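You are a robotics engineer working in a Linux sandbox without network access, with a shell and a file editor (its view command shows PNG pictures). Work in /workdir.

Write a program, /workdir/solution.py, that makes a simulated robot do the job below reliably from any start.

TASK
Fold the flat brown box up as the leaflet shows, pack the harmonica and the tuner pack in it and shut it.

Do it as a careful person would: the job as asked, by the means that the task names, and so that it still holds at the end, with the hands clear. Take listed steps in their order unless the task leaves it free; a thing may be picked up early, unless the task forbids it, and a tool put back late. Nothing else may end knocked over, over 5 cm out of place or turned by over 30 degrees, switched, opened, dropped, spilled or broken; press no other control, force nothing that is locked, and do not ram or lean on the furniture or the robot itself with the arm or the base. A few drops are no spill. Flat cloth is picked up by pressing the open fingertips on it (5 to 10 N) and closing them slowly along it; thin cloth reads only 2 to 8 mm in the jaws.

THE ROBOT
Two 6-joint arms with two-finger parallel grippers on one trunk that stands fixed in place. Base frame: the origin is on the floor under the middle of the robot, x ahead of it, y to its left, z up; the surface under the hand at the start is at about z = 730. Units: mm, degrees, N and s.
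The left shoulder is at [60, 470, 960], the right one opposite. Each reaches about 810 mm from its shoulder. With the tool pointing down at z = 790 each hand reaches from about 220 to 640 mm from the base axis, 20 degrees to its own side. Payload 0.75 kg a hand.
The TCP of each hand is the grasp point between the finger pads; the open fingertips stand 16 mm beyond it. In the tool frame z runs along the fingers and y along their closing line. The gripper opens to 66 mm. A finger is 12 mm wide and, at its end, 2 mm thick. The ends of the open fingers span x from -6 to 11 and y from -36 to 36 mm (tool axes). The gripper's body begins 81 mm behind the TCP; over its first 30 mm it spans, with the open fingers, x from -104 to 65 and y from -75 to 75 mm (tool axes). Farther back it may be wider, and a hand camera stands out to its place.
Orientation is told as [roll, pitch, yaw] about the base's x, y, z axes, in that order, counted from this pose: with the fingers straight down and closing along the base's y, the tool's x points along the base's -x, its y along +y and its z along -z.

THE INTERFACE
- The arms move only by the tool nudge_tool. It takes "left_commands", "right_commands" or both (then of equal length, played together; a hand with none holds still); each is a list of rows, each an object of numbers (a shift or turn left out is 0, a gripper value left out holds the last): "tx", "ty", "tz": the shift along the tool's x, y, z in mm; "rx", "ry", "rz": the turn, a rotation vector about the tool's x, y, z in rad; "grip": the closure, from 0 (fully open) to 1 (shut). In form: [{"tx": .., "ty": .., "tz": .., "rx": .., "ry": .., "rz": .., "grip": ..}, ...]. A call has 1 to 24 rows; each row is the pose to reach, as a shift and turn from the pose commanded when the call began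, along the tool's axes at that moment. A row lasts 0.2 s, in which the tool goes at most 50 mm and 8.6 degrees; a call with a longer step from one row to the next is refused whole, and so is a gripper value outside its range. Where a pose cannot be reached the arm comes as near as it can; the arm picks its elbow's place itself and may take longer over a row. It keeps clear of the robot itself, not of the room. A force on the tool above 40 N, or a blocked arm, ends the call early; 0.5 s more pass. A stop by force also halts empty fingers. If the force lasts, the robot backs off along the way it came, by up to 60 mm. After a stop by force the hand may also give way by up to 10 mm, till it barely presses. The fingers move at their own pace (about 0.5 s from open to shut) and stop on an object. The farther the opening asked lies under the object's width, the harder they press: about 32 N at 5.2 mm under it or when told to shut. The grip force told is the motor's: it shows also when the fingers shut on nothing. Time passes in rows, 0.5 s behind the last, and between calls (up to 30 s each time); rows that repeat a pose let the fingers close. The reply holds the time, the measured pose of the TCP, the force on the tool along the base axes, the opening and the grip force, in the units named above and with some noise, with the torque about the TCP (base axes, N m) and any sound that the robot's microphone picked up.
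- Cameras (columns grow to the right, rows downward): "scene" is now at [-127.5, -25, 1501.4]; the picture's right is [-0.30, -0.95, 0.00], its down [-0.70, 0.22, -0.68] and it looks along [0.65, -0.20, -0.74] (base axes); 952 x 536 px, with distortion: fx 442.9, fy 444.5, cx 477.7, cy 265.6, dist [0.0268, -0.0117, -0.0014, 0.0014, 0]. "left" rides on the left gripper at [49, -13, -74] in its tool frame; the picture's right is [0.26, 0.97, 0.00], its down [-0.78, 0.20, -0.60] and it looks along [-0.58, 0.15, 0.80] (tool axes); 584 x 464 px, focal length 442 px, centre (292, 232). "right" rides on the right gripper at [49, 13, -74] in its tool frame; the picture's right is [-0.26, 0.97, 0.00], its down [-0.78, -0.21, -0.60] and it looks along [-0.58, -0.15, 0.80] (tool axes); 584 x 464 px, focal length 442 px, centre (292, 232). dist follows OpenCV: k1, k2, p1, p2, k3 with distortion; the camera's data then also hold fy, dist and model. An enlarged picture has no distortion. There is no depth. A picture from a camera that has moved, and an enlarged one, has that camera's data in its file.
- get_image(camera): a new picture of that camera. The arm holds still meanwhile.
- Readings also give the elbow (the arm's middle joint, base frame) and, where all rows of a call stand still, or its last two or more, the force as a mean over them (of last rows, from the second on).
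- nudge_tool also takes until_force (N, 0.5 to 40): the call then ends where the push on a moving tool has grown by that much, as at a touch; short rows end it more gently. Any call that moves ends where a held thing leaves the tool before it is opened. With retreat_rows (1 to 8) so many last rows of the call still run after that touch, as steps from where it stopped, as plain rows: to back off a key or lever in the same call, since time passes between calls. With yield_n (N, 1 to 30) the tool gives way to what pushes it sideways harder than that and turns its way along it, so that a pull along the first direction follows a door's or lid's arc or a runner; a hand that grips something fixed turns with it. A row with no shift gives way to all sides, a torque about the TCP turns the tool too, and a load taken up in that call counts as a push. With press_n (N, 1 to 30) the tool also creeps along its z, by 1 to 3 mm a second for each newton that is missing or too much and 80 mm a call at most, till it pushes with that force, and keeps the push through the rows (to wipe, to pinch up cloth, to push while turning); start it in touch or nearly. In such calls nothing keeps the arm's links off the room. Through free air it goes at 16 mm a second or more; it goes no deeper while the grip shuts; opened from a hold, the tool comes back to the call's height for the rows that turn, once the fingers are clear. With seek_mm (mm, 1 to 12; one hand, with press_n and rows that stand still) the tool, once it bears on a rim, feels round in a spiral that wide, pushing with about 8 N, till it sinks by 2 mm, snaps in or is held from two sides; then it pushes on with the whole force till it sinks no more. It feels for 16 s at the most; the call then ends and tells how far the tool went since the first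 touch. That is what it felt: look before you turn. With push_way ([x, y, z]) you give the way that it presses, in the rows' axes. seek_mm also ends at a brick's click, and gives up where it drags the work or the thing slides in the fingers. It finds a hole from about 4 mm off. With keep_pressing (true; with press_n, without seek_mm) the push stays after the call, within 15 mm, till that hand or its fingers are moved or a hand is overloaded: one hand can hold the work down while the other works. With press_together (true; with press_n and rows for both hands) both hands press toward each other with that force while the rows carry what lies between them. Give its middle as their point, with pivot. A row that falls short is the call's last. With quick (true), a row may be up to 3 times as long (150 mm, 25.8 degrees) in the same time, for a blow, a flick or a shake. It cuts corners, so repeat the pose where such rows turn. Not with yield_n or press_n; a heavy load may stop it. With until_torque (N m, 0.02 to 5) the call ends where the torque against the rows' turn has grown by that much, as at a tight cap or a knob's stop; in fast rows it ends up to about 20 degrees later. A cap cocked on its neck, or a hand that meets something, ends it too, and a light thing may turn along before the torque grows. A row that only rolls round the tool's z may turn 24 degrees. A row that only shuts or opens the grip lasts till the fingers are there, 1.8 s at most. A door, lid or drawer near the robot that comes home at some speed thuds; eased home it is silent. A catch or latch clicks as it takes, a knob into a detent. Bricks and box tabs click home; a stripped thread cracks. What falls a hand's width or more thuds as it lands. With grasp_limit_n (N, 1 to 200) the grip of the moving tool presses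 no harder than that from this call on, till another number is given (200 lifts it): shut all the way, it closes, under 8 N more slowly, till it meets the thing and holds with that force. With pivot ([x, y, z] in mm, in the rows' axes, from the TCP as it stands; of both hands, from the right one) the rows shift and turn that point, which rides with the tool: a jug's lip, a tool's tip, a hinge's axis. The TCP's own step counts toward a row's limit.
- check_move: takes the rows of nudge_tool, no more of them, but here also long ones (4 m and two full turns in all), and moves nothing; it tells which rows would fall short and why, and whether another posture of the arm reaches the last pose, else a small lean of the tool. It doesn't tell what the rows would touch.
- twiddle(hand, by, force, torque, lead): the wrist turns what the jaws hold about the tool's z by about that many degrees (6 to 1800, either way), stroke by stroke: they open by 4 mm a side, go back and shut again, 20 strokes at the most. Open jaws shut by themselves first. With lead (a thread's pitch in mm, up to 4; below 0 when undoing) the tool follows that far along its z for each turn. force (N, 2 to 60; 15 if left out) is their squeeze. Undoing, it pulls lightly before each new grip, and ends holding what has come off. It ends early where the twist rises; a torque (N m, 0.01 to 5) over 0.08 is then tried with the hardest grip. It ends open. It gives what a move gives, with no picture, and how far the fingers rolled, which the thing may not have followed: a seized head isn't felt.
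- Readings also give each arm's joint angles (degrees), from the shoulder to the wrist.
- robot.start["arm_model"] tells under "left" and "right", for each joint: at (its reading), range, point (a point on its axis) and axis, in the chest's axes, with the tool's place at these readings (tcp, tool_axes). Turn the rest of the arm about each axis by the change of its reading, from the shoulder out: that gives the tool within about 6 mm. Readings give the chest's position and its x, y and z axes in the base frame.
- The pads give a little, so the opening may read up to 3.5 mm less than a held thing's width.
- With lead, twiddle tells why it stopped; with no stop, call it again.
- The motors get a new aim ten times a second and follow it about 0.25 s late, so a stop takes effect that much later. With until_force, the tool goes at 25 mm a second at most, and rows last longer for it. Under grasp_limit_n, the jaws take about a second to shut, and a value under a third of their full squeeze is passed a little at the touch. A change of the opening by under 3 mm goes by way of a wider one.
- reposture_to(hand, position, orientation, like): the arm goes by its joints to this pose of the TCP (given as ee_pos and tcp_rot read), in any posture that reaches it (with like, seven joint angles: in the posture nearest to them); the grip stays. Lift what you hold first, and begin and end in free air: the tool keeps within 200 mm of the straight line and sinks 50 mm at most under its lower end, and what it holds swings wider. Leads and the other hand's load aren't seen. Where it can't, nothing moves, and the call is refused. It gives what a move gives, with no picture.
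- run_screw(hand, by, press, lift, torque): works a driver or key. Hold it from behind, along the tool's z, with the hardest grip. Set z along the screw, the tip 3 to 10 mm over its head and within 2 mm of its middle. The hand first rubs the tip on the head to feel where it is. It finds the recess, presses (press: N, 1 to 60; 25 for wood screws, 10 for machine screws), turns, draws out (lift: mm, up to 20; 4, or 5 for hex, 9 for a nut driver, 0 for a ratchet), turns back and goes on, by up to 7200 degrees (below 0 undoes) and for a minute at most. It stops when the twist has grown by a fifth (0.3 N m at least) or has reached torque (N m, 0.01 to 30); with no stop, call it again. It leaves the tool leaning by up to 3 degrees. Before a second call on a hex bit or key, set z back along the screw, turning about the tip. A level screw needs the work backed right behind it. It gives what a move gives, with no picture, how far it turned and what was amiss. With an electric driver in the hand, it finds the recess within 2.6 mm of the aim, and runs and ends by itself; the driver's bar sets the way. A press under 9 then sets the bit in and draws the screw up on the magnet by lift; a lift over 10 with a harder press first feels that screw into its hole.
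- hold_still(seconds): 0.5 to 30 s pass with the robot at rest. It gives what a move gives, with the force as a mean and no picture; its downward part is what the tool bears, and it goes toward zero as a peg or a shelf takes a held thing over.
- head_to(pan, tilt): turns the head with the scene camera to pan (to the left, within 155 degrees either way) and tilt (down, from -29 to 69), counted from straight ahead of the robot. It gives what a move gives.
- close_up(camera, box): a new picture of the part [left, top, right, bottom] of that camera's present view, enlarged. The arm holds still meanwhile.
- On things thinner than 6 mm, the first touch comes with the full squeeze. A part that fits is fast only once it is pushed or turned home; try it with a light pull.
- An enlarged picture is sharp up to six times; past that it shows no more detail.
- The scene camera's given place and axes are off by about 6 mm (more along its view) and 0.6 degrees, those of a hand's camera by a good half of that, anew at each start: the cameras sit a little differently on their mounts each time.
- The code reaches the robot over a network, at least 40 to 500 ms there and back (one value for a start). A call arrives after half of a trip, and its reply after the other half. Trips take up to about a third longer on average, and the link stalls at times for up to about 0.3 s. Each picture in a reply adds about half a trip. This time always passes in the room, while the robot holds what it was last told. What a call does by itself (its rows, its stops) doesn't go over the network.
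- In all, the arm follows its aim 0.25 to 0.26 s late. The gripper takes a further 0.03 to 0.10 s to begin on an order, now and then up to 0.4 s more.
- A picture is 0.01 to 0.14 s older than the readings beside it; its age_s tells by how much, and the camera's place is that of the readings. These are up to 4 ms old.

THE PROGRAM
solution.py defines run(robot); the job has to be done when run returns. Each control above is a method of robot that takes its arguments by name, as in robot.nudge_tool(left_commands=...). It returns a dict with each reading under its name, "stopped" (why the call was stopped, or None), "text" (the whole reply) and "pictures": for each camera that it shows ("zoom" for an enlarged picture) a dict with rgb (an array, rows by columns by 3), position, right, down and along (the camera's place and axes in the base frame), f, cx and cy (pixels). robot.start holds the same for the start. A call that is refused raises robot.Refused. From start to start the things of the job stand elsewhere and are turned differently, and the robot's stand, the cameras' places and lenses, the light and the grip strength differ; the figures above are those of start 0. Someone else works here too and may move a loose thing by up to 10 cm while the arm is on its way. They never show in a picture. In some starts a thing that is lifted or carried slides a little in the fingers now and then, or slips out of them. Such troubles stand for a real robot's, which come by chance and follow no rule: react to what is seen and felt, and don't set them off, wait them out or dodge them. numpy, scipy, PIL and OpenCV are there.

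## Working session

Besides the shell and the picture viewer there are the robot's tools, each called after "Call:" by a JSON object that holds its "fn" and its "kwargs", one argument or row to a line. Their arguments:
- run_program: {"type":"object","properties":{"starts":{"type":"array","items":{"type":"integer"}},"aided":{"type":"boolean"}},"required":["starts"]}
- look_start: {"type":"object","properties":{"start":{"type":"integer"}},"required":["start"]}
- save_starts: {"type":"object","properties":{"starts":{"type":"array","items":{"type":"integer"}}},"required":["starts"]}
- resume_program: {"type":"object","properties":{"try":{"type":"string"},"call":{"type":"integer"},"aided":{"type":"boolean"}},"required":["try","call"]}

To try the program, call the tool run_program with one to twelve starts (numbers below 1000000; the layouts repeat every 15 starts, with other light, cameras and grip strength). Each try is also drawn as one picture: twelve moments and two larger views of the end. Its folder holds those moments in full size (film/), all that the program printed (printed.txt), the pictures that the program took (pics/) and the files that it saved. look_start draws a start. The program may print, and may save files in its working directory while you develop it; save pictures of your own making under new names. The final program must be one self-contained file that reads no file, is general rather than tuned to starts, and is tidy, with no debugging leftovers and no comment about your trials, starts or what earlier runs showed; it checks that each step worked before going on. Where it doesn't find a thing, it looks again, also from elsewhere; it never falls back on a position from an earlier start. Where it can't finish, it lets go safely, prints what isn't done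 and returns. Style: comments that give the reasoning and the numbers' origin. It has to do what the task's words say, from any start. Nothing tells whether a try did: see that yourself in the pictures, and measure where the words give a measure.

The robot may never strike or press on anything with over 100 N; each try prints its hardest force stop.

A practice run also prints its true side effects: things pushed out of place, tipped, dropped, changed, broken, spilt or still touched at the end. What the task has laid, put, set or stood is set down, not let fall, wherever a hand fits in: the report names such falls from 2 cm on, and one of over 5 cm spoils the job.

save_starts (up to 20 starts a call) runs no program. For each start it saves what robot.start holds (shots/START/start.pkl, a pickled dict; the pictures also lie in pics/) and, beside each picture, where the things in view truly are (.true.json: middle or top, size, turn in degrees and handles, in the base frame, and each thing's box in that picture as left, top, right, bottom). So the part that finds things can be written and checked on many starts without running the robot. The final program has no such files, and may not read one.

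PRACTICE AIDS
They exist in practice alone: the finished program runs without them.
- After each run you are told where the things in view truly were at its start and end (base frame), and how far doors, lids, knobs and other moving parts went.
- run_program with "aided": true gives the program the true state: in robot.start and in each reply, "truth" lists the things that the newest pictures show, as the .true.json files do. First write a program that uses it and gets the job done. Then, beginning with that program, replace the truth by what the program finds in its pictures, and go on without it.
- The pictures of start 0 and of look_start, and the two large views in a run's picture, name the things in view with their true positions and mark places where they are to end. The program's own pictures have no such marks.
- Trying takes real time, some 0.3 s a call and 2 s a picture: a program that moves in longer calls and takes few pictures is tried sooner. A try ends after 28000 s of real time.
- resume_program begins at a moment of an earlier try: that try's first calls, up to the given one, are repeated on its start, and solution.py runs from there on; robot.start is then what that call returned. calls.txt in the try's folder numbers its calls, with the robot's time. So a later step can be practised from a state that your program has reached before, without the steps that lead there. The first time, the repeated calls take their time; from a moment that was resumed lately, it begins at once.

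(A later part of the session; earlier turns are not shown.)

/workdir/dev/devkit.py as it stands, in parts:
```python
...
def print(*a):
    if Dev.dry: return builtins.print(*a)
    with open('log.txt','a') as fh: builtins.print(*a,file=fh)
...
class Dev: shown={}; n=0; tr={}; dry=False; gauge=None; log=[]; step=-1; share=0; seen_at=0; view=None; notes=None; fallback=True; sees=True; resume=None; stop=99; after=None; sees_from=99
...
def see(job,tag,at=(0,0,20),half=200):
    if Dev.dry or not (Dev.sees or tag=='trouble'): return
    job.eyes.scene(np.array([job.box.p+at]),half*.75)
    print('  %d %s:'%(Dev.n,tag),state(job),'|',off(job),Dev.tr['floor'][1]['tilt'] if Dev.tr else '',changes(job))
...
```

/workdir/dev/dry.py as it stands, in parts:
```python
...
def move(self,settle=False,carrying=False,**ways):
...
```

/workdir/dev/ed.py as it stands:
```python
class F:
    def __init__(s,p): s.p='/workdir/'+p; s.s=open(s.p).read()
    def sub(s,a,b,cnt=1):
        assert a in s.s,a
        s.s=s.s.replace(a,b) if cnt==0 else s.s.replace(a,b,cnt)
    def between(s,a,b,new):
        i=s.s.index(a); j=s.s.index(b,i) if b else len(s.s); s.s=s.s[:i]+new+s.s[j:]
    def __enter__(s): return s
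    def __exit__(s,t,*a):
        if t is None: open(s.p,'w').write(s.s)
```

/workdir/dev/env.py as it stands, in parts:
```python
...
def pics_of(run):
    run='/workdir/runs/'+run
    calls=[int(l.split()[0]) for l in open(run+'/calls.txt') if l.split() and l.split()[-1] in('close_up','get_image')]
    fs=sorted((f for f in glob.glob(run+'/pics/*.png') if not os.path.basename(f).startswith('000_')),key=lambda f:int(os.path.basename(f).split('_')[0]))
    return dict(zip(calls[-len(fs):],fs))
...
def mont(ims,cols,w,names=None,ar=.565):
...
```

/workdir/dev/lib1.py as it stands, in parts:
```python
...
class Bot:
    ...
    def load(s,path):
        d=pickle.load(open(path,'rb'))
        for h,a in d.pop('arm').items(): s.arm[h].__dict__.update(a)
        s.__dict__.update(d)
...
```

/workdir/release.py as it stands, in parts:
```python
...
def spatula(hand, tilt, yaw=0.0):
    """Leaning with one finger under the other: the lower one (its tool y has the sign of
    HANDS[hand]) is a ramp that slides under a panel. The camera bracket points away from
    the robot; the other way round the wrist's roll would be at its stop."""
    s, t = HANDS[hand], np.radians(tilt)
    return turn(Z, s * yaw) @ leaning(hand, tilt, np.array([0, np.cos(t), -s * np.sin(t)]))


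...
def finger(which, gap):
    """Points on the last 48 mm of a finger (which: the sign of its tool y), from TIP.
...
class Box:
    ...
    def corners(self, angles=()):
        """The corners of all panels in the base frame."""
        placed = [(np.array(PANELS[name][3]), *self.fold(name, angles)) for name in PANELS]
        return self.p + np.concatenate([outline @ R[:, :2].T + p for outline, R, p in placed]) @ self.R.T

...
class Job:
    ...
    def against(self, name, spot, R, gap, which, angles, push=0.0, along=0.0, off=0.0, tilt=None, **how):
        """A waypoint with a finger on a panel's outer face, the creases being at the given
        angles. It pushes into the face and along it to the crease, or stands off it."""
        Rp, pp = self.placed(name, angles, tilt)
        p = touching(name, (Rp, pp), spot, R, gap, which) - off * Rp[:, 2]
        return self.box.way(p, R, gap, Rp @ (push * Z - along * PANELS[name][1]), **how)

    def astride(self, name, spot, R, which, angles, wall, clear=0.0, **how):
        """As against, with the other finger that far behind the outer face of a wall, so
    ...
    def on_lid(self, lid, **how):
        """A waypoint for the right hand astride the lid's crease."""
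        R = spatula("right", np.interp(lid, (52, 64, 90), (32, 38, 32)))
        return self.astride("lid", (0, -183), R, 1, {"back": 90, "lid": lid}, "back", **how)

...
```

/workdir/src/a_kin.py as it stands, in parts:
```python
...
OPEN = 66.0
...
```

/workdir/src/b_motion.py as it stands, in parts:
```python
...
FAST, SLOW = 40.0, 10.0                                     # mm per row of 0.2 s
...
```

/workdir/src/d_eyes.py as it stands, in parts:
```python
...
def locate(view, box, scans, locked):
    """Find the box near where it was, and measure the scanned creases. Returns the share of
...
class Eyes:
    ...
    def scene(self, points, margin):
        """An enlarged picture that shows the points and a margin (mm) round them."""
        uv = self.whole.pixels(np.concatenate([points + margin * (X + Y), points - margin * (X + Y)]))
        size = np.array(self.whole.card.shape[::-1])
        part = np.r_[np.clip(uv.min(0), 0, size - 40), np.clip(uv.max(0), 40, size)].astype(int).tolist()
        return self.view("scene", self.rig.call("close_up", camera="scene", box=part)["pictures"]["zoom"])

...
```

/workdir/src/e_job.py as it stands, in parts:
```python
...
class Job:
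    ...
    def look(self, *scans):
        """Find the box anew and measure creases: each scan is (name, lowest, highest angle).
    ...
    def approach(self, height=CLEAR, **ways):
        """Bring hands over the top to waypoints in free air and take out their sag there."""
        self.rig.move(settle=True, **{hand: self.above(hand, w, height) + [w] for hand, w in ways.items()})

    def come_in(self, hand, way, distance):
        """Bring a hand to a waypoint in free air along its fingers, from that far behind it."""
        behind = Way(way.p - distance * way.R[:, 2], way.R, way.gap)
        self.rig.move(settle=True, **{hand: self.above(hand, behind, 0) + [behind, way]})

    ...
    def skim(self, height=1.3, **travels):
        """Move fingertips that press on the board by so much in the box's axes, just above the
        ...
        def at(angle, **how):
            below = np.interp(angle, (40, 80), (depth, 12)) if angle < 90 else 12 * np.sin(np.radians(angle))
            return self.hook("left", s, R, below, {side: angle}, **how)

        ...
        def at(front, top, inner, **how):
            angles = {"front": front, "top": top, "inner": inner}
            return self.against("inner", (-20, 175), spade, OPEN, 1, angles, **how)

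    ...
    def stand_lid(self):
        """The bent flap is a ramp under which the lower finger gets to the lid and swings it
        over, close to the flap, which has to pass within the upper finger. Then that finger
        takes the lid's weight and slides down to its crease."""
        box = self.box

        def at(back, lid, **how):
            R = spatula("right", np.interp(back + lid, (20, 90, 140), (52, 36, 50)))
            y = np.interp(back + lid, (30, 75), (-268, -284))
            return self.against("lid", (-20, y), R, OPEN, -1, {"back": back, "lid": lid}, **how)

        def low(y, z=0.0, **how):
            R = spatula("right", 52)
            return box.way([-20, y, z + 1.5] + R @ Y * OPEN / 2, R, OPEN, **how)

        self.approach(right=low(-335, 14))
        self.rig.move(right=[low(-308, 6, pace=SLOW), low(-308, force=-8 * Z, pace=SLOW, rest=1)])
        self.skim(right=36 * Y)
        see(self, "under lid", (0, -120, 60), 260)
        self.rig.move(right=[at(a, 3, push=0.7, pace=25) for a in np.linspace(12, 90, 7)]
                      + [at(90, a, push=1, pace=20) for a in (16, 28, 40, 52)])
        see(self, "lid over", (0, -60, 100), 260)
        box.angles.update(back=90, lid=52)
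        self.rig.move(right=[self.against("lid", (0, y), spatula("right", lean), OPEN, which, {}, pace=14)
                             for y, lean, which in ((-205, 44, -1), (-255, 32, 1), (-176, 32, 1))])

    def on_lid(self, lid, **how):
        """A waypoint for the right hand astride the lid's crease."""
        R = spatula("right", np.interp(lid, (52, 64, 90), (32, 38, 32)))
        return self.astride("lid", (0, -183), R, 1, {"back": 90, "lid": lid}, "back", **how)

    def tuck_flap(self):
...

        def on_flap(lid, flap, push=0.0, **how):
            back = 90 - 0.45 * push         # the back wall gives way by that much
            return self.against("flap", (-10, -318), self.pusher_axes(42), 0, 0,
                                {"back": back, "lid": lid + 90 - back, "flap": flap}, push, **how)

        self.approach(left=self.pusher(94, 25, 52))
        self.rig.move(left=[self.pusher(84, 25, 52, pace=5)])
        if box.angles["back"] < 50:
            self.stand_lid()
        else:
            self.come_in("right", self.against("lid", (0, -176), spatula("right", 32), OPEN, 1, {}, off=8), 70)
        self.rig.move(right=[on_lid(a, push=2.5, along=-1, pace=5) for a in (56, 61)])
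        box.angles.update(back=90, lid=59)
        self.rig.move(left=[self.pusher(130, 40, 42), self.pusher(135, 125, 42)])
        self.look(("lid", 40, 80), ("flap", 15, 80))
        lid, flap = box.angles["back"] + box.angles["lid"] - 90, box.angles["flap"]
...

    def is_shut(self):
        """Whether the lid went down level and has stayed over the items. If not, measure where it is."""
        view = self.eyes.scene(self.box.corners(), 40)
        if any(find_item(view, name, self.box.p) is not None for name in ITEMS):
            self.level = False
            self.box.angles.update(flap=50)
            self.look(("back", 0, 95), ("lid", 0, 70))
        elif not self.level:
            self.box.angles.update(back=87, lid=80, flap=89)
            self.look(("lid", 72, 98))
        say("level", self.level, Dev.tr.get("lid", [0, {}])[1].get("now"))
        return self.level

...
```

View /workdir/pics/m.png

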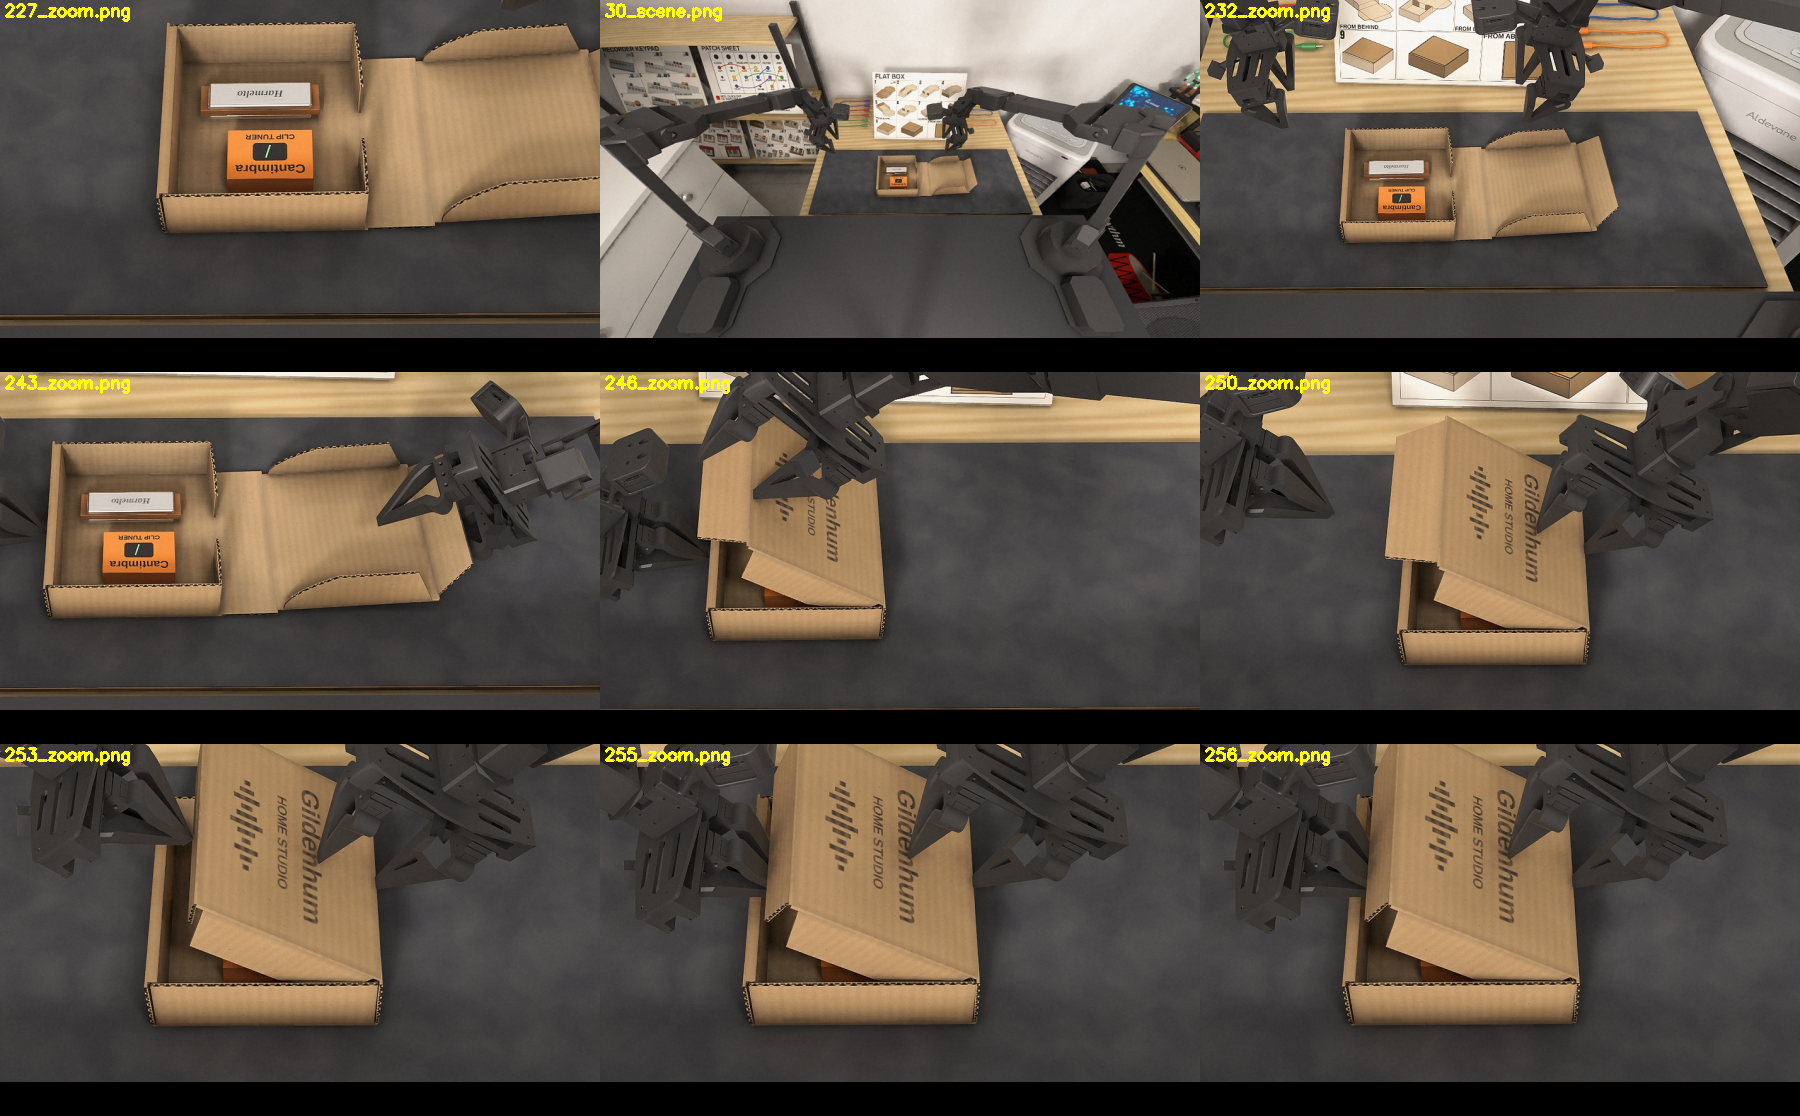

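```bash
cd /workdir && python3 - <<'E'
exec(open('/workdir/dev/env.py').read())
P=pics_of('074_start102'); 
fs=[('runs/075_start102/pics/250_zoom.png'),('runs/075_start102/pics/255_zoom.png'),'runs/075_start102/pics/227_zoom.png']+[P[216],P[219],P[199] if 199 in P else P[198]]
ims=[]
for f in fs:
    im=np.array(Image.open(f).convert('RGB')); h,w=im.shape[:2]
    ims.append(im[int(h*.15):int(h*.98),int(w*.3):int(w*.8)])
mont(ims,3,640,[f[-12:] for f in fs],.95)
E
sed -n 1,75p src/c_box.py
```

```text
# ---------------------------------------------------------------------------- the box
# The box frame has its origin under the middle of the floor, y towards the front wall and
# z up. All sizes were measured in pictures of the flat blank.

BOARD_TOP, BOARD_WIDTH, CARD = 738.0, 330.0, 3.0


def mirrored(half):
    return half + [(-x, y) for x, y in half[::-1]]


def make_panels():
    """name: (parent, outward direction, distance of the crease from the middle, flat outline)"""
    panels = {
        "floor": (None, None, 0, mirrored([(86.5, -81.5), (86.5, 81.5)])),
        "front": ("floor", Y, 81.5, mirrored([(86.5, 81.5), (87.8, 85), (87.8, 134.5)])),
        "top": ("front", Y, 134.5, mirrored([(83.8, 134.5), (83.8, 141.2)])),
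        "inner": ("top", Y, 141.2, mirrored([(83.8, 141.2), (81, 192), (65.5, 192), (63.8, 195),
                                             (32, 195), (30.3, 192)])),
        "back": ("floor", -Y, 81.5, mirrored([(86.4, -134.7), (86.4, -81.5)])),
        "lid": ("back", -Y, 134.7, mirrored([(82.3, -287.7), (82.3, -134.7)])),
        "flap": ("lid", -Y, 287.7, mirrored([(66, -332.3), (77, -287.7)])),
    }
    ear = [(89.6, 78.3), (137.6, 78.3), (137.6, 118), (127.5, 137.8), (89.6, 137.8)]
    wing = [(82.3, -281), (127, -263.8), (127, -190.3), (118, -173), (109, -160), (100, -150),
            (90.7, -143), (82.3, -141)]
    for s in (1, -1):
        for name, parent, outward, crease, outline in (
                ("side", "floor", s * X, 86.5, [(86.5, -78.3), (139.3, -78.3), (139.3, 78.3), (86.5, 78.3)]),
                ("front ear", ("side", s), Y, 78.3, ear),
                ("back ear", ("side", s), -Y, 78.3, [(x, -y) for x, y in ear[::-1]]),
                ("wing", "lid", s * X, 82.3, wing)):
            panels[name, s] = (parent, outward, crease, [(s * x, y) for x, y in outline[::s]])
    return panels


PANELS = make_panels()


def inside(outline, points):
    """Which of the points lie within the outline."""
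    a = np.array(outline, float)
    b = np.roll(a, -1, 0)
    x, y = points[:, :1], points[:, 1:2]
    crosses = (a[:, 1] > y) != (b[:, 1] > y)
    at = a[:, 0] + (y - a[:, 1]) * (b[:, 0] - a[:, 0]) / np.where(crosses, b[:, 1] - a[:, 1], 1)
    return (crosses & (x < at)).sum(1) % 2 == 1


def finger(which, gap):
    """Points on the last 48 mm of a finger (which: the sign of its tool y), from TIP.
    It tapers on all four sides, as measured in pictures."""
    depth, across = (a.ravel() for a in np.meshgrid(np.arange(0, 48.1, 0.5), np.linspace(0, 1, 5)))
    x = (-5.1 - 0.376 * depth) * (1 - across) + (5.1 + 0.298 * depth) * across
    return np.concatenate([np.stack([x, which * (gap / 2 + y), -depth], 1)
                           for y in (0.107 * depth, 1.8 + 0.46 * depth)])


class Box:
    """Where the box lies and how far each crease is folded."""

    def __init__(self, x, y, yaw):
        self.put(x, y, yaw)
        self.angles = dict.fromkeys(PANELS, 0.0)
        self.folded = None, None

    def put(self, x, y, yaw):
        self.p, self.yaw, self.R = np.array([x, y, BOARD_TOP]), yaw, turn(Z, yaw)

    def fold(self, name, angles=()):
        """Rotation and shift that take a panel from the flat blank into the box frame."""
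        parent, outward, crease, _ = PANELS[name]
        if parent is None:
            return np.eye(3), np.zeros(3)
        R0, p0 = self.fold(parent, angles)
```

View /workdir/pics/m.png

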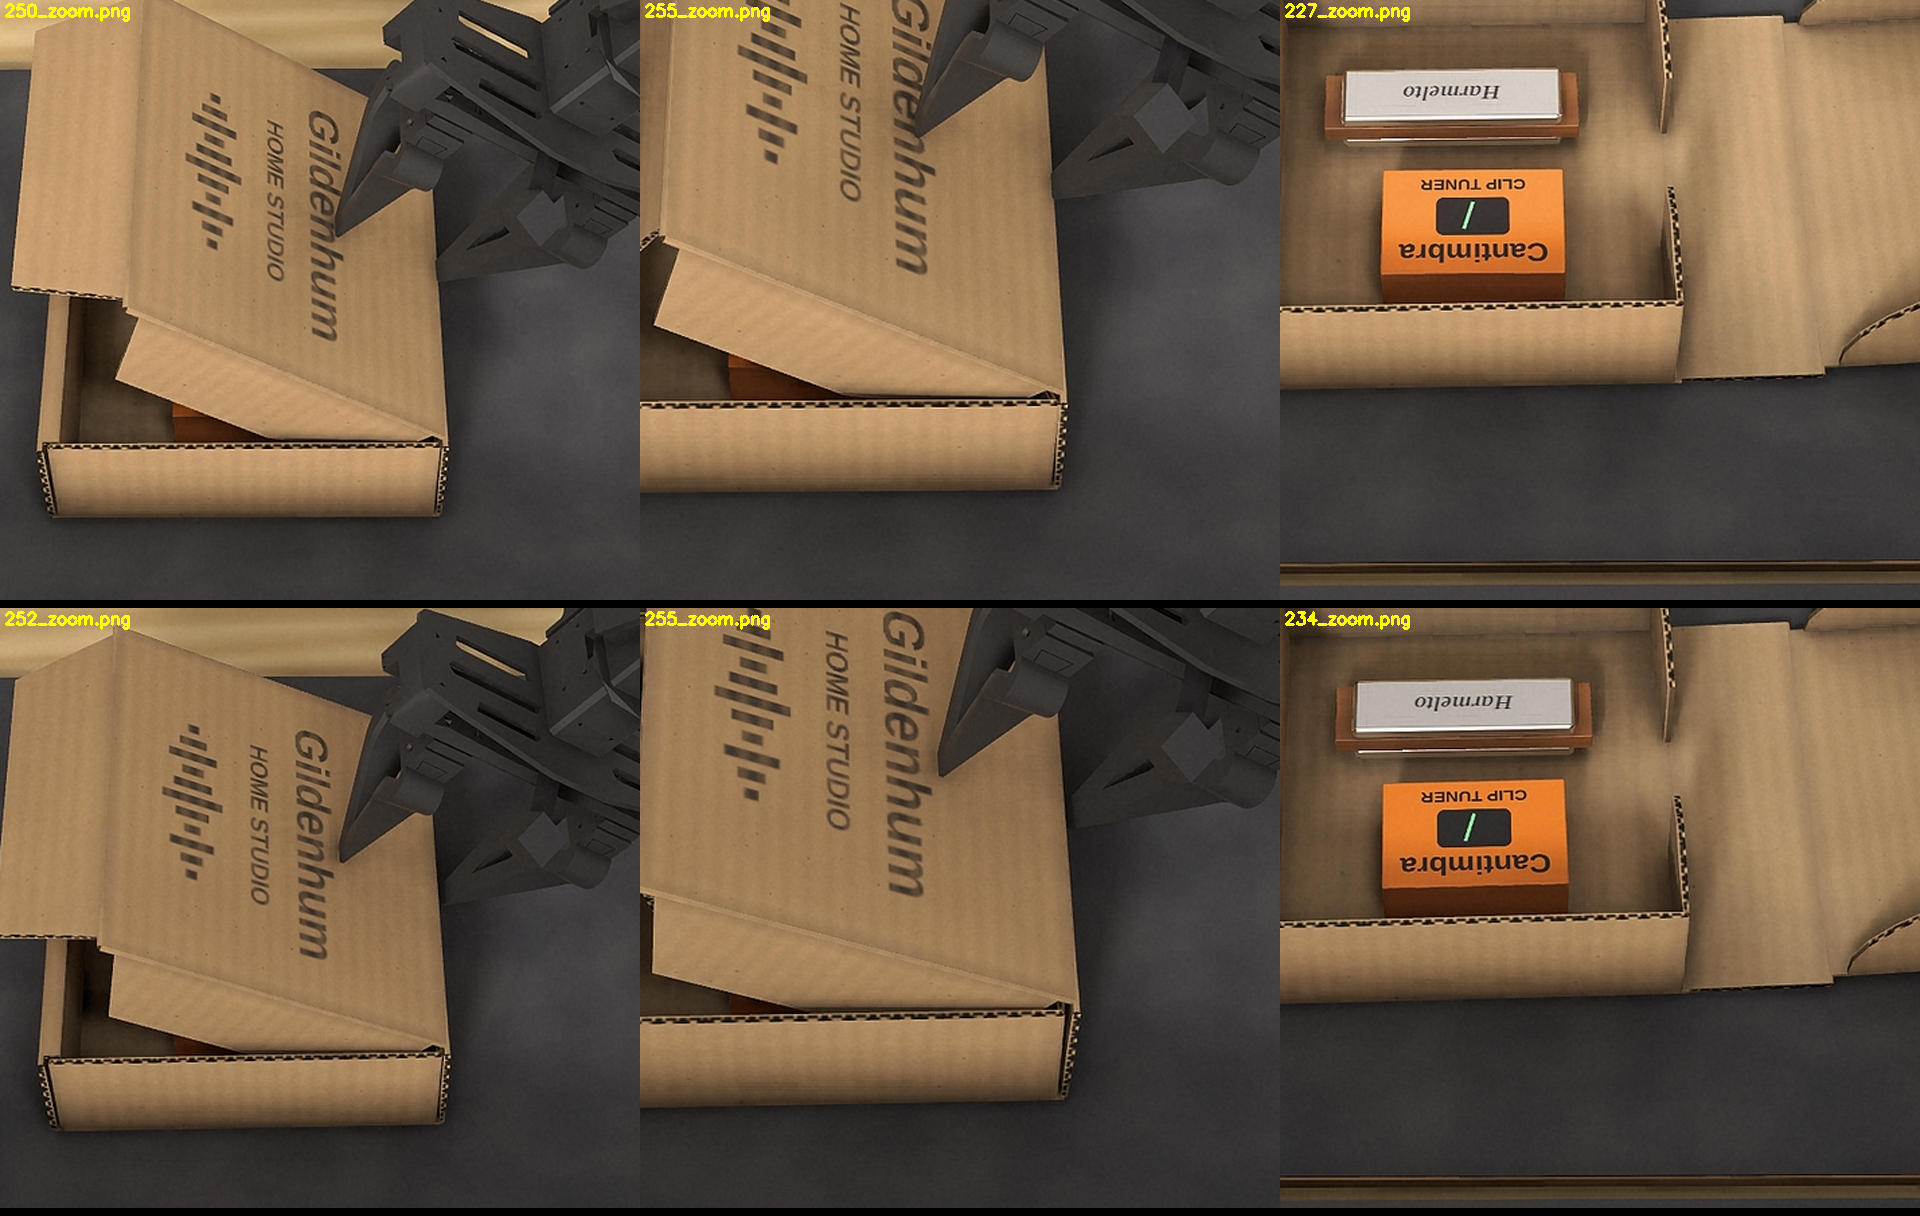

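```bash
cd /workdir && python3 - <<'E'
import glob,pickle,numpy as np
for f in sorted(glob.glob('runs/0[67]*/log.pkl')):
    try: L=pickle.load(open(f,'rb'))
    except Exception as e: continue
    for r in L:
        if r['kind']=='look' and r['step']==19 and r['scans'][0]==('lid',40,80):
            t=r['truth']; g=lambda k:('%5.1f'%t[k]['now'] if k in t and 'now' in t[k] else '    -')
            print(f[5:16],' '.join('%s %s'%(n,g(k)) for n,k in (('lid','lid'),('back','back'),('w+',('wing',1)),('w-',('wing',-1)),('s+',('side',1)),('s-',('side',-1)),('e+',('back ear',1)),('e-',('back ear',-1)))))
L=pickle.load(open('runs/075_start102/log.pkl','rb'))
print(L[-1]['truth'][('back ear',1)])
E
grep -n "def press_wing" -A22 src/e_job.py; grep -n "def fold_side" -A32 src/e_job.py
```

```text
064_start23 lid  62.3 back  90.5 w+  97.6 w-  95.1 s+  90.9 s-  90.5 e+  90.0 e-  90.0
065_start30 lid  58.9 back  90.5 w+  98.9 w-  95.0 s+  91.1 s-  90.9 e+  90.0 e-  90.0
065_start31 lid  59.1 back  90.5 w+  97.5 w-  94.6 s+  91.2 s-  91.3 e+  90.0 e-  90.0
065_start32 lid  56.4 back  90.5 w+  97.3 w-  93.8 s+  91.2 s-     - e+  90.0 e-  90.0
065_start33 lid  56.0 back  90.5 w+  97.1 w-  92.2 s+  90.5 s-  91.2 e+  90.0 e-  90.1
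065_start34 lid  58.1 back  90.5 w+  97.4 w-  93.5 s+  91.3 s-  91.0 e+  90.0 e-  90.0
065_start35 lid  62.5 back  90.5 w+  97.2 w-  96.0 s+  91.2 s-  91.3 e+  90.1 e-  90.1
065_start35 lid  91.1 back  90.6 w+  97.1 w-  95.9 s+  91.2 s-  91.2 e+  93.9 e-  93.9
065_start35 lid  87.9 back  90.6 w+  97.0 w-  95.8 s+  91.0 s-  91.0 e+  93.0 e-  93.0
065_start35 lid  83.9 back  89.7 w+  97.0 w-  95.8 s+  90.6 s-  90.7 e+  89.6 e-  90.1
067_start38 lid  57.3 back  90.5 w+  98.0 w-  95.2 s+  91.2 s-     - e+  90.1 e-  90.1
067_start39 lid  63.2 back  90.5 w+  97.4 w-  93.5 s+  91.3 s-  90.6 e+  90.8 e-  90.1
067_start41 lid  57.7 back  90.5 w+  97.0 w-  95.1 s+  89.5 s-  91.2 e+  90.1 e-  90.0
067_start42 lid  61.5 back  90.5 w+  97.2 w-  94.9 s+  91.3 s-  91.2 e+  90.1 e-  90.0
067_start43 lid  57.9 back  90.5 w+  97.8 w-  95.5 s+  90.8 s-  90.9 e+  90.1 e-  90.1
068_start40 lid  56.7 back  90.5 w+  98.2 w-  92.2 s+  91.3 s-  91.3 e+  90.1 e-  90.0
068_start44 lid  57.2 back  90.5 w+  96.4 w-  92.7 s+  91.4 s-  91.3 e+  90.3 e-  90.1
068_start49 lid  60.9 back  90.5 w+  97.6 w-  94.4 s+  90.9 s-  90.7 e+  90.1 e-  90.1
068_start51 lid  60.7 back  90.5 w+  97.1 w-  94.0 s+  91.1 s-  91.1 e+  90.1 e-  90.0
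068_start55 lid  61.9 back  90.5 w+  98.0 w-  89.4 s+  91.2 s-  91.1 e+  90.1 e-  90.0
070_start45 lid  56.6 back  90.5 w+  99.0 w-  94.8 s+  90.9 s-     - e+  90.3 e-  90.1
070_start46 lid  65.5 back  90.5 w+  96.9 w-  96.5 s+  89.9 s-  91.2 e+  91.0 e-  90.1
070_start47 lid  60.0 back  90.5 w+  98.0 w-  95.1 s+  91.2 s-  90.8 e+  90.1 e-  90.1
070_start48 lid  56.4 back  90.5 w+  97.2 w-  93.4 s+  91.3 s-  90.1 e+  90.1 e-  90.0
070_start50 lid  63.3 back  90.5 w+  97.7 w-  95.9 s+  91.2 s-  90.9 e+  90.1 e-  90.7
070_start53 lid  56.4 back  90.5 w+  98.1 w-  94.9 s+  90.8 s-  90.9 e+  90.1 e-  90.0
071_start54 lid  57.8 back  90.5 w+  96.5 w-  94.0 s+  90.8 s-     - e+  90.0 e-  90.1
071_start56 lid  58.7 back  90.5 w+  95.9 w-  95.0 s+  91.3 s-  90.9 e+  90.1 e-  90.1
071_start57 lid  60.3 back  90.5 w+  97.7 w-  94.7 s+  91.2 s-  91.3 e+  90.0 e-  90.1
071_start58 lid  59.7 back  90.5 w+  97.1 w-  95.1 s+  91.1 s-  90.9 e+  90.0 e-  90.0
072_start67 lid  59.2 back  90.5 w+  97.3 w-  93.9 s+  91.2 s-  90.4 e+  90.0 e-  90.1
074_start10 lid  60.6 back  90.5 w+  96.0 w-  94.6 s+  91.3 s-  90.5 e+  90.1 e-  90.1
075_start10 lid  53.2 back  90.5 w+  96.9 w-  94.9 s+  91.0 s-  91.2 e+  91.4 e-  91.5
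{'name': 'flat brown box left back ear', 'centre': [447.0, -66.0, 765.0], 'handles': [[425.0, -66.0, 754.0]], 'moves': 'turns', 'axis': [0.02, 0.0, -1.0], 'pivot': [476.0, -67.0, 767.0], 'now': 91.4, 'shut_open': [90.0, 0.0]}
651:    def press_wing(self, s):
652-        """Push a wing upright by its edge, lay the lid back on the board and press the wing
653-        flat on it. It then rests just past square, and so will pass inside the side wall."""
654-        wing, rest, bend = ("wing", s), self.box.angles["back"], self.box.angles["lid"]
655-        first = min(self.box.angles[wing], 62)
656-
657-        def at(R, angle, back, **how):
658-            angles = {wing: angle, "back": back, "lid": bend * back / max(rest, 1)}
659-            return self.against(wing, (s * 113, -225), R, OPEN, -s, angles, **how)
660-
661-        R = easiest("right", [turn(Y, -s * roll) @ leaning("right", lean) for lean in (14, 22, 30) for roll in (6, 0)],
662-                    lambda R: [at(R, 55, rest, off=14), at(R, 95, rest), at(R, 100, 0), at(R, 170, 0)])
663-        start = at(R, first - 6, rest, off=14)
664-        self.hold_tub()
665-        self.approach(start.p[2] - BOARD_TOP + 60, right=start)
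666-        self.rig.move(right=[at(R, a, rest, push=p, pace=SLOW) for a, p in ((first, 0), (78, 1.5), (95, 3))]
667-                      + [at(R, 100, b, push=3.5, pace=16) for b in np.linspace(rest, 0, 5)[1:]])
668-        see(self, "lid down", (0, -150, 80), 220)
669-        self.rig.move(right=[at(R, a, 0, push=p, pace=7) for a, p in ((118, 5), (136, 6), (154, 8), (170, 12))])
670-        self.wait(3)
671-        see(self, "wing flat", (0, -150, 80), 220)
672-        self.box.angles.update({wing: 96, "back": 3, "lid": 3})
673-        self.rig.move(right=[at(R, a, 0) for a in (150, 130, 110)] + [at(R, 95, 2), at(R, 90, 4, off=8)])
397:    def fold_side(self, s):
398-        """Swing a side over and press it down to 148 degrees, so that it springs back upright."""
399-        side = "side", s
400-        flat = self.box.angles[side] < 7
401-        if flat and self.short(60) > abs(self.goal) - 32:       # it overhangs by less than 6 mm
402-            self.park()
403-            self.slide()
404-        rest = 0 if flat else self.box.angles[side]
405-        R = self.hook_axes("left", s, flat)
406-        # Beside a raised side, one fingertip stays off the board and the other off the floor.
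407-        depth = 5 if flat else np.clip(0.9 * rest - max(1.5, 3 + s * OPEN * R[2, 1]), 4, 11)
408-
409-        def at(angle, **how):
410-            below = np.interp(angle, (40, 80), (depth, 12)) if angle < 90 else 12 * np.sin(np.radians(angle))
411-            return self.hook("left", s, R, below, {side: angle}, **how)
412-
413-        self.hold_blank()
414-        self.approach(left=at(rest, off=8))
415-        see(self, "beside side")
416-        along = 11 if flat else 5
417-        self.rig.move(left=[at(rest, along=along, pace=4, rest=1)] + [
418-            at(a, along=np.interp(a, (30, 80), (along, 0)), push=min(4.5, (a - rest) / (3 if flat else 15)), pace=SLOW)
419-            for a in np.arange(132, rest + 3, -10)[::-1]] + [at(148, push=14, pace=4)])
420-        self.wait(24)
421-        see(self, "side held")
422-        self.box.angles.update({side: 87, ("front ear", s): -11, ("back ear", s): -11})
423-        self.rig.move(left=[at(a) for a in (135, 118, 100, 86)] + [at(86, off=7), raised(at(86, off=7), 45)])
424-        self.rig.move(left=[self.draw_out("left", 40)])
425-
426-    # ---- the ears
427-
428-    def fold_front_ear(self, s):
429-        self.hold_blank()
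```

```bash
cd /workdir && cat > /tmp/t.py <<'E'
import sys; sys.argv=['x']
exec(open('/workdir/dev/dry.py').read().split("if __name__")[0])
import pickle
class R: Refused=KeyError; start=pickle.load(open('/workdir/shots/12/start.pkl','rb'))
Dev.T={'flat brown box':dict(centre=[400,0],yaw=180)}
job=Job(R())
def show(w,tag):
    p=w.p-job.box.p; print(tag,'gap %.0f'%w.gap,'upper',(p+w.R[:,1]*w.gap/2)[1:].round(),'lower',(p-w.R[:,1]*w.gap/2)[1:].round())
for lid in (52,56,61,64,70,79,85): show(job.on_lid(lid),lid)
job.box.angles.update(back=90,lid=52)
show(job.against("lid", (0, -176), spatula("right", 32), OPEN, 1, {}),'start')
for y in (-183,-178,-174):
  for lean in (32,36,40,44):
    for lid in (56,61):
      show(job.astride("lid",(0,y),spatula("right",lean),1,{"back":90,"lid":lid},"back"),(y,lean,lid))
E
python3 /tmp/t.py; grep -n "def touching" -A14 src/c_box.py; grep -h "flap in:" runs/0[67]*/log.txt | cut -c1-130 | tail -12
```

```text
52 gap 45 upper [-44.  86.] lower [-83.  62.]
56 gap 47 upper [-42.  83.] lower [-82.  57.]
61 gap 54 upper [-40.  79.] lower [-83.  48.]
64 gap 56 upper [-39.  77.] lower [-83.  43.]
70 gap 58 upper [-37.  73.] lower [-83.  38.]
79 gap 59 upper [-34.  65.] lower [-83.  32.]
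85 gap 59 upper [-34.  60.] lower [-83.  28.]
start gap 66 upper [-50.  81.] lower [-106.   46.]
(-183, 32, 56) gap 48 upper [-42.  83.] lower [-83.  58.]
(-183, 32, 61) gap 51 upper [-40.  79.] lower [-83.  53.]
(-183, 36, 56) gap 50 upper [-42.  83.] lower [-83.  53.]
(-183, 36, 61) gap 53 upper [-40.  79.] lower [-83.  48.]
(-183, 40, 56) gap 53 upper [-42.  83.] lower [-83.  49.]
(-183, 40, 61) gap 56 upper [-40.  79.] lower [-83.  43.]
(-183, 44, 56) gap 57 upper [-42.  83.] lower [-83.  44.]
(-183, 44, 61) gap 60 upper [-40.  79.] lower [-83.  38.]
(-178, 32, 56) gap 43 upper [-46.  80.] lower [-83.  57.]
(-178, 32, 61) gap 46 upper [-44.  77.] lower [-83.  53.]
(-178, 36, 56) gap 45 upper [-46.  80.] lower [-83.  54.]
(-178, 36, 61) gap 48 upper [-44.  77.] lower [-83.  49.]
(-178, 40, 56) gap 48 upper [-46.  80.] lower [-83.  49.]
(-178, 40, 61) gap 50 upper [-44.  77.] lower [-83.  45.]
(-178, 44, 56) gap 51 upper [-46.  80.] lower [-83.  45.]
(-178, 44, 61) gap 54 upper [-44.  77.] lower [-83.  40.]
(-174, 32, 56) gap 39 upper [-50.  78.] lower [-83.  57.]
(-174, 32, 61) gap 41 upper [-48.  75.] lower [-83.  53.]
(-174, 36, 56) gap 41 upper [-50.  78.] lower [-83.  54.]
(-174, 36, 61) gap 43 upper [-48.  75.] lower [-83.  50.]
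(-174, 40, 56) gap 43 upper [-50.  78.] lower [-83.  50.]
(-174, 40, 61) gap 46 upper [-48.  75.] lower [-83.  46.]
(-174, 44, 56) gap 46 upper [-50.  78.] lower [-83.  46.]
(-174, 44, 61) gap 49 upper [-48.  75.] lower [-83.  41.]
97:def touching(name, placed, spot, R, gap, which):
98-    """TIP's place at which a finger, its tip over a spot of the flat blank, just touches the
99-    outer face of that panel, placed as given. A finger that slants meets the panel's edge
100-    before its tip meets the face, which this takes into account. which = 0 is both fingers."""
101-    Rp, pp = placed
102-    local = Rp.T @ R
103-    tip = np.array([*spot, 0.0]) - local @ (Y * which * gap / 2)
104-    points = tip + np.concatenate([finger(w, gap) for w in ([which] if which else [1, -1])]) @ local.T
105-    over = inside(PANELS[name][3], points)
106-    return pp + Rp @ (tip - Z * (points[over, 2].max() if over.any() else 0))
107-
108-
109-def hooking(name, placed, depth, R, gap, which):
110-    """TIP's place, in the cross-section square to a panel's crease, at which a finger that
111-    comes from outside meets the panel with its tip that far below the free edge."""
  252 flap in: L[-13 56 97] e[-3 -5 1] F[-4 7 3] g0 R[1 -66 56] e[2 -4 -7] F[0 -2 1] g54 | [-1.6  2.5 -0.1] 0 
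  219 flap in: L[-9 59 98] e[1 0 0] F[-1 6 1] g0 R[-1 -63 61] e[0 1 -2] F[0 -3 6] g54 | [ 0.3 -0.6 -0.1] 0 flap 113
  219 flap in: L[-11 58 96] e[-1 -2 -2] F[-3 6 1] g0 R[2 -63 60] e[1 -1 -4] F[-2 -4 5] g54 | [ 0.5 -0.6 -0. ] 0 flap 124, lid 64
  223 flap in: L[-9 52 117] e[1 0 1] F[-1 7 3] g0 R[4 -60 70] e[5 2 6] F[-2 -4 11] g53 | [-0.2 -0.2 -0.1] 0 flap 117
```

```bash
cd /workdir; grep -n "^def \|^class " src/d_eyes.py; sed -n '/^def locate/,/^def [a-z_]*(/p' src/d_eyes.py;  sed -n '/^def scan/,/^def [a-z_]*(/p' src/d_eyes.py; cat dev/env.py | head -40
```

```text
10:def unit(vectors):
14:def dot(a, b):
18:def bulk(hand, q, gap):
28:class View:
111:def cut_up(a, b, length):
117:def make_pieces():
132:class Outline:
177:def solve(misses, x, prior, spread, scale):
186:def moved(pose, error):
191:def finger_rims():
202:def grid(*axes):
206:def family(name):
211:def best_placing(view, pieces, about, tries):
219:def search(view, box, shift, spin_by):
227:def fit(view, box, names=PANELS, free=()):
249:def scan(view, box, name, low, high):
265:def locate(view, box, scans, locked):
276:def find_board(view, box):
292:def patches(colour, least, most):
303:def fit_item(view, patch, corners):
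323:def find_item(view, name, near=None):
349:class Eyes:
def locate(view, box, scans, locked):
    """Find the box near where it was, and measure the scanned creases. Returns the share of
    its edges that agree."""
    unsure = {panel for name, *_ in scans for panel in family(name)}
    free = [name for name in PANELS if (box.angles[name] or name in unsure) and name not in locked]
    fit(view, box, [name for name in PANELS if name not in unsure], [name for name in free if name not in unsure])
    for name, low, high in scans:
        scan(view, box, name, low, high)
    return fit(view, box, free=[name for name in free if box.angles[name] or name == "lid"])


def find_board(view, box):
def scan(view, box, name, low, high):
    """Set a crease to the angle that the box's edges bear out best: those that are found
    count for an angle, those that are missing against it, and fluted ones twice, as nothing
    else looks like them. Where the view cannot tell, the expected angle wins."""
    names, scale, expected = family(name), view.scale(box.p), box.angles[name]
    lever = max(max(np.array(PANELS[n][3]) @ PANELS[name][1][:2]) for n in names) - PANELS[name][2]

    def support(angle):
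        box.angles[name] = angle
        outline = Outline(box, view)
        value = view.likeness(*view.project(*outline.pieces(box)), outline.fluted, 2 * scale, 0.8 * scale)[1].max(1)
        return ((value > 0.24) - 0.45) @ (1 + outline.fluted) - abs(angle - expected) / 30

    box.angles[name] = max(np.arange(low, high, np.degrees(3 / lever)), key=support)


def locate(view, box, scans, locked):
import sys,glob,json,pickle,time,os
exec(''.join(open(f).read() for f in sorted(glob.glob('/workdir/src/[a-y]_*.py'))))
np.set_printoptions(precision=2,suppress=True,linewidth=170)
from PIL import Image
def pic(path):
    d=json.load(open(path[:-3]+'json')); d['rgb']=np.array(Image.open(path).convert('RGB')); return d
def draw(view,uv,found=None,ok=None,fl=None,im=None,s=1):
    im=view.rgb.astype(np.uint8).copy() if im is None else im
    if s!=1 and im.shape[0]==view.rgb.shape[0]: im=cv2.resize(im,None,fx=s,fy=s,interpolation=cv2.INTER_CUBIC)
    for i,q in enumerate(uv):
        c=(255,0,0) if ok is not None and not ok[i] else (0,255,255) if fl is not None and fl[i] else (0,255,0)
        if np.abs(q).max()<5000: cv2.circle(im,tuple(int(v) for v in (q+.5)*s),2,c,-1)
    return im
def note(*a): pass
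def pics_of(run):
    run='/workdir/runs/'+run
    calls=[int(l.split()[0]) for l in open(run+'/calls.txt') if l.split() and l.split()[-1] in('close_up','get_image')]
    fs=sorted((f for f in glob.glob(run+'/pics/*.png') if not os.path.basename(f).startswith('000_')),key=lambda f:int(os.path.basename(f).split('_')[0]))
    return dict(zip(calls[-len(fs):],fs))
def logs(run):
    P=pics_of(run); B=Box(0,0,0); B.__dict__.update(pickle.load(open(sorted(glob.glob('/workdir/runs/'+run+'/state_*'))[-1],'rb'))['job']['board'])
    for l in pickle.load(open('/workdir/runs/'+run+'/log.pkl','rb')):
        if l['n'] not in P: continue
        v=View(l['camera'],dict(l['raw'],rgb=np.array(Image.open(P[l['n']]).convert('RGB'))),l['arms'],B); v.pose=l['pose']; l['view']=v; l['run']=run
        yield l
def mont(ims,cols,w,names=None,ar=.565):
    out=[]
    for i,im in enumerate(ims):
        h=int(w*ar); s=min(w/im.shape[1],h/im.shape[0]); im=cv2.resize(im,None,fx=s,fy=s,interpolation=cv2.INTER_AREA if s<1 else cv2.INTER_CUBIC)
        c=np.zeros((h,w,3),np.uint8); c[:min(h,im.shape[0]),:min(w,im.shape[1])]=im[:h,:w]
        if names: cv2.putText(c,str(names[i]),(4,16),0,0.55,(255,255,0),2)
        out.append(c)
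    while len(out)%cols: out.append(np.zeros_like(out[0]))
    Image.fromarray(np.vstack([np.hstack(out[i:i+cols]) for i in range(0,len(out),cols)])).save('/workdir/pics/m.png')
def truebox(l):
    b=Box(*l['after'][0][:2],l['after'][1]); b.angles.update(l['after'][2]); b.angles.update({n:t['now'] for n,t in l['truth'].items() if 'now' in t})
    if 'floor' in l['truth']:
        c=np.array(l['truth']['floor']['centre'][:2])+l['gauge'][:2]
        if np.abs(c-b.p[:2]).max()>2.2: b.put(*c,l['truth']['floor']['yaw']%360-180+l['gauge'][2])
    return b
```

```bash
cd /workdir && python3 - <<'E'
exec(open('/workdir/dev/ed.py').read())
with F('src/e_job.py') as f:
    f.sub('''        """A waypoint for the right hand astride the lid's crease."""
        R = spatula("right", np.interp(lid, (52, 64, 90), (32, 38, 32)))''','''        """A waypoint for the right hand astride the lid's crease. It leans so that the lower
        fingertip is 10 mm or more below that crease, and cannot land on it."""
        R = spatula("right", np.interp(lid, (56, 64, 90), (44, 40, 32)))''')
    f.sub('''        """The bent flap is a ramp under which the lower finger gets to the lid and swings it
        over, close to the flap, which has to pass within the upper finger. Then that finger
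        takes the lid's weight and slides down to its crease."""
        box = self.box
''','''        """The lower finger swings the lid over, close to the flap, which has to pass within the
        upper finger. Then that finger takes the lid's weight and slides down to its crease.
        The bent flap is the ramp under which the lower one gets to a lid that lies flat."""
        box = self.box
        rest, bend = box.angles["back"], np.clip(box.angles["lid"], 3, 52)
''')
    f.sub('''        self.approach(right=low(-335, 14))
        self.rig.move(right=[low(-308, 6, pace=SLOW), low(-308, force=-8 * Z, pace=SLOW, rest=1)])
        self.skim(right=36 * Y)
        see(self, "under lid", (0, -120, 60), 260)
        self.rig.move(right=[at(a, 3, push=0.7, pace=25) for a in np.linspace(12, 90, 7)]
                      + [at(90, a, push=1, pace=20) for a in (16, 28, 40, 52)])
''','''        if rest + bend < 20:
            self.approach(right=low(-335, 14))
            self.rig.move(right=[low(-308, 6, pace=SLOW), low(-308, force=-8 * Z, pace=SLOW, rest=1)])
            self.skim(right=36 * Y)
            rest, bend = 12, 3
        else:
            self.come_in("right", at(rest, bend, off=7), 80)
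        see(self, "under lid", (0, -120, 60), 260)
        self.rig.move(right=[at(a, bend, push=0.7, pace=25) for a in np.linspace(rest, 90, 7)]
                      + [at(90, a, push=1, pace=20) for a in np.linspace(bend, 52, 5)[1:]])
''')
    f.sub('''        if box.angles["back"] < 50:''','''        if box.angles["back"] + box.angles["lid"] < 135:''')
    f.sub('''    def is_shut(self):''','''    def find_lid(self):
        """Measure a lid that has sprung back. Its own crease may have kept any bend, so several compete."""
        box = self.box
        view = self.eyes.scene(np.concatenate([box.corners({"back": a, "lid": 0}) for a in (0, 45, 90)]), 60)

        def tried(bend):
            other = deepcopy(box)
            other.angles.update(back=45, lid=bend, flap=55)
            scans = ("back", 0, 95), ("lid", bend - 8, bend + 8), ("flap", 20, 95)
            return locate(view, other, scans, self.locked), other.angles

        box.angles = max(map(tried, range(4, 80, 9)), key=lambda result: result[0])[1]
        self.look(("back", box.angles["back"] - 8, box.angles["back"] + 8))

    def is_shut(self):''')
    f.sub('''            self.box.angles.update(flap=50)
            self.look(("back", 0, 95), ("lid", 0, 70))
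''','''            self.find_lid()
''')
E
sed -n '349,385p' src/d_eyes.py; sed -n '28,50p' src/d_eyes.py; cat dev/dryall.sh; python3 dev/dry.py 0,7,10,13 19
```

```text
class Eyes:
    """The three cameras and their errors."""

    def __init__(self, rig):
        self.rig, self.board = rig, None
        self.errors = {camera: np.zeros(6) for camera in ("scene", *HANDS)}
        rig.call("head_to", pan=0, tilt=52)
        self.whole = self.view("scene", rig.call("get_image", camera="scene")["pictures"]["scene"])

    def view(self, camera, picture):
        rig = self.rig
        arms = [bulk(hand, rig.joints(hand) + rig.arms[hand].offset, rig.gap(hand)) for hand in HANDS]
        view = View(camera, picture, np.concatenate(arms), self.board)
        if camera in HANDS:     # the camera's given place tells the joints' angles at that moment
            R = view.given[1] @ MOUNTS[camera][1].T
            view.joints = inverse(camera, view.given[0] - R @ MOUNTS[camera][0], R)
        return self.aimed(view)

    def aimed(self, view):
        """The view, with its pose set by the present calibration."""
        pose = view.given
        if view.camera in HANDS:
            view.tool = p, R = forward(view.camera, view.joints + self.rig.arms[view.camera].offset)[:2]
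            pose = p + R @ MOUNTS[view.camera][0], R @ MOUNTS[view.camera][1]
        view.pose = moved(pose, self.errors[view.camera])
        return view

    def scene(self, points, margin):
        """An enlarged picture that shows the points and a margin (mm) round them."""
        uv = self.whole.pixels(np.concatenate([points + margin * (X + Y), points - margin * (X + Y)]))
        size = np.array(self.whole.card.shape[::-1])
        part = np.r_[np.clip(uv.min(0), 0, size - 40), np.clip(uv.max(0), 40, size)].astype(int).tolist()
        return self.view("scene", self.rig.call("close_up", camera="scene", box=part)["pictures"]["zoom"])

    def hand(self, hand):
        return self.view(hand, self.rig.call("get_image", camera=hand)["pictures"][hand])

class View:
    """A picture without distortion, and where it was taken from."""

    def __init__(self, camera, picture, arms, board):
        self.camera, self.arms, self.board = camera, arms, board
        self.rgb = picture["rgb"].astype(np.float32)
        self.focus = np.array([picture["f"], picture.get("fy", picture["f"])])
        self.centre = np.array([picture["cx"], picture["cy"]]) - 0.5
        u, _, v = np.linalg.svd(np.stack([picture[k] for k in ("right", "down", "along")], 1))
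        self.given = self.pose = np.array(picture["position"], float), u @ v
        # Brown card stands out from the grey board and arms in any light.
        card = cv2.GaussianBlur(self.rgb[..., 0] - 0.5 * self.rgb[..., 2], (0, 0), 0.7)
        self.card = card / np.percentile(card, 90)

    def pixels(self, points):
        local = (points - self.pose[0]) @ self.pose[1]
        return self.centre + self.focus * local[..., :2] / np.maximum(local[..., 2:], 1)

    def scale(self, point):
        """Pixels to the millimetre at a point."""
        return self.focus[0] / np.linalg.norm(point - self.pose[0])

    def shows(self, points):
cd /workdir; (python3 dev/dry.py 0,1,2,3,4,5,6 $1 > /tmp/a.txt 2>&1 & python3 dev/dry.py 7,8,9,10,11,12,13,14 $1 > /tmp/b.txt 2>&1; wait); cat /tmp/a.txt /tmp/b.txt | python3 dev/drysum.py
The box is folded, packed and shut.
layout 0 time 414
   19: R/finger/lid -3, L/finger/lid -13
The box is folded, packed and shut.
layout 7 time 417
   19: R/finger/lid -3, L/finger/lid -13
The box is folded, packed and shut.
layout 10 time 421
   19: R/finger/lid -3, L/finger/lid -13
The box is folded, packed and shut.
layout 13 time 420
   19: R/finger/lid -3, L/finger/lid -13
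```

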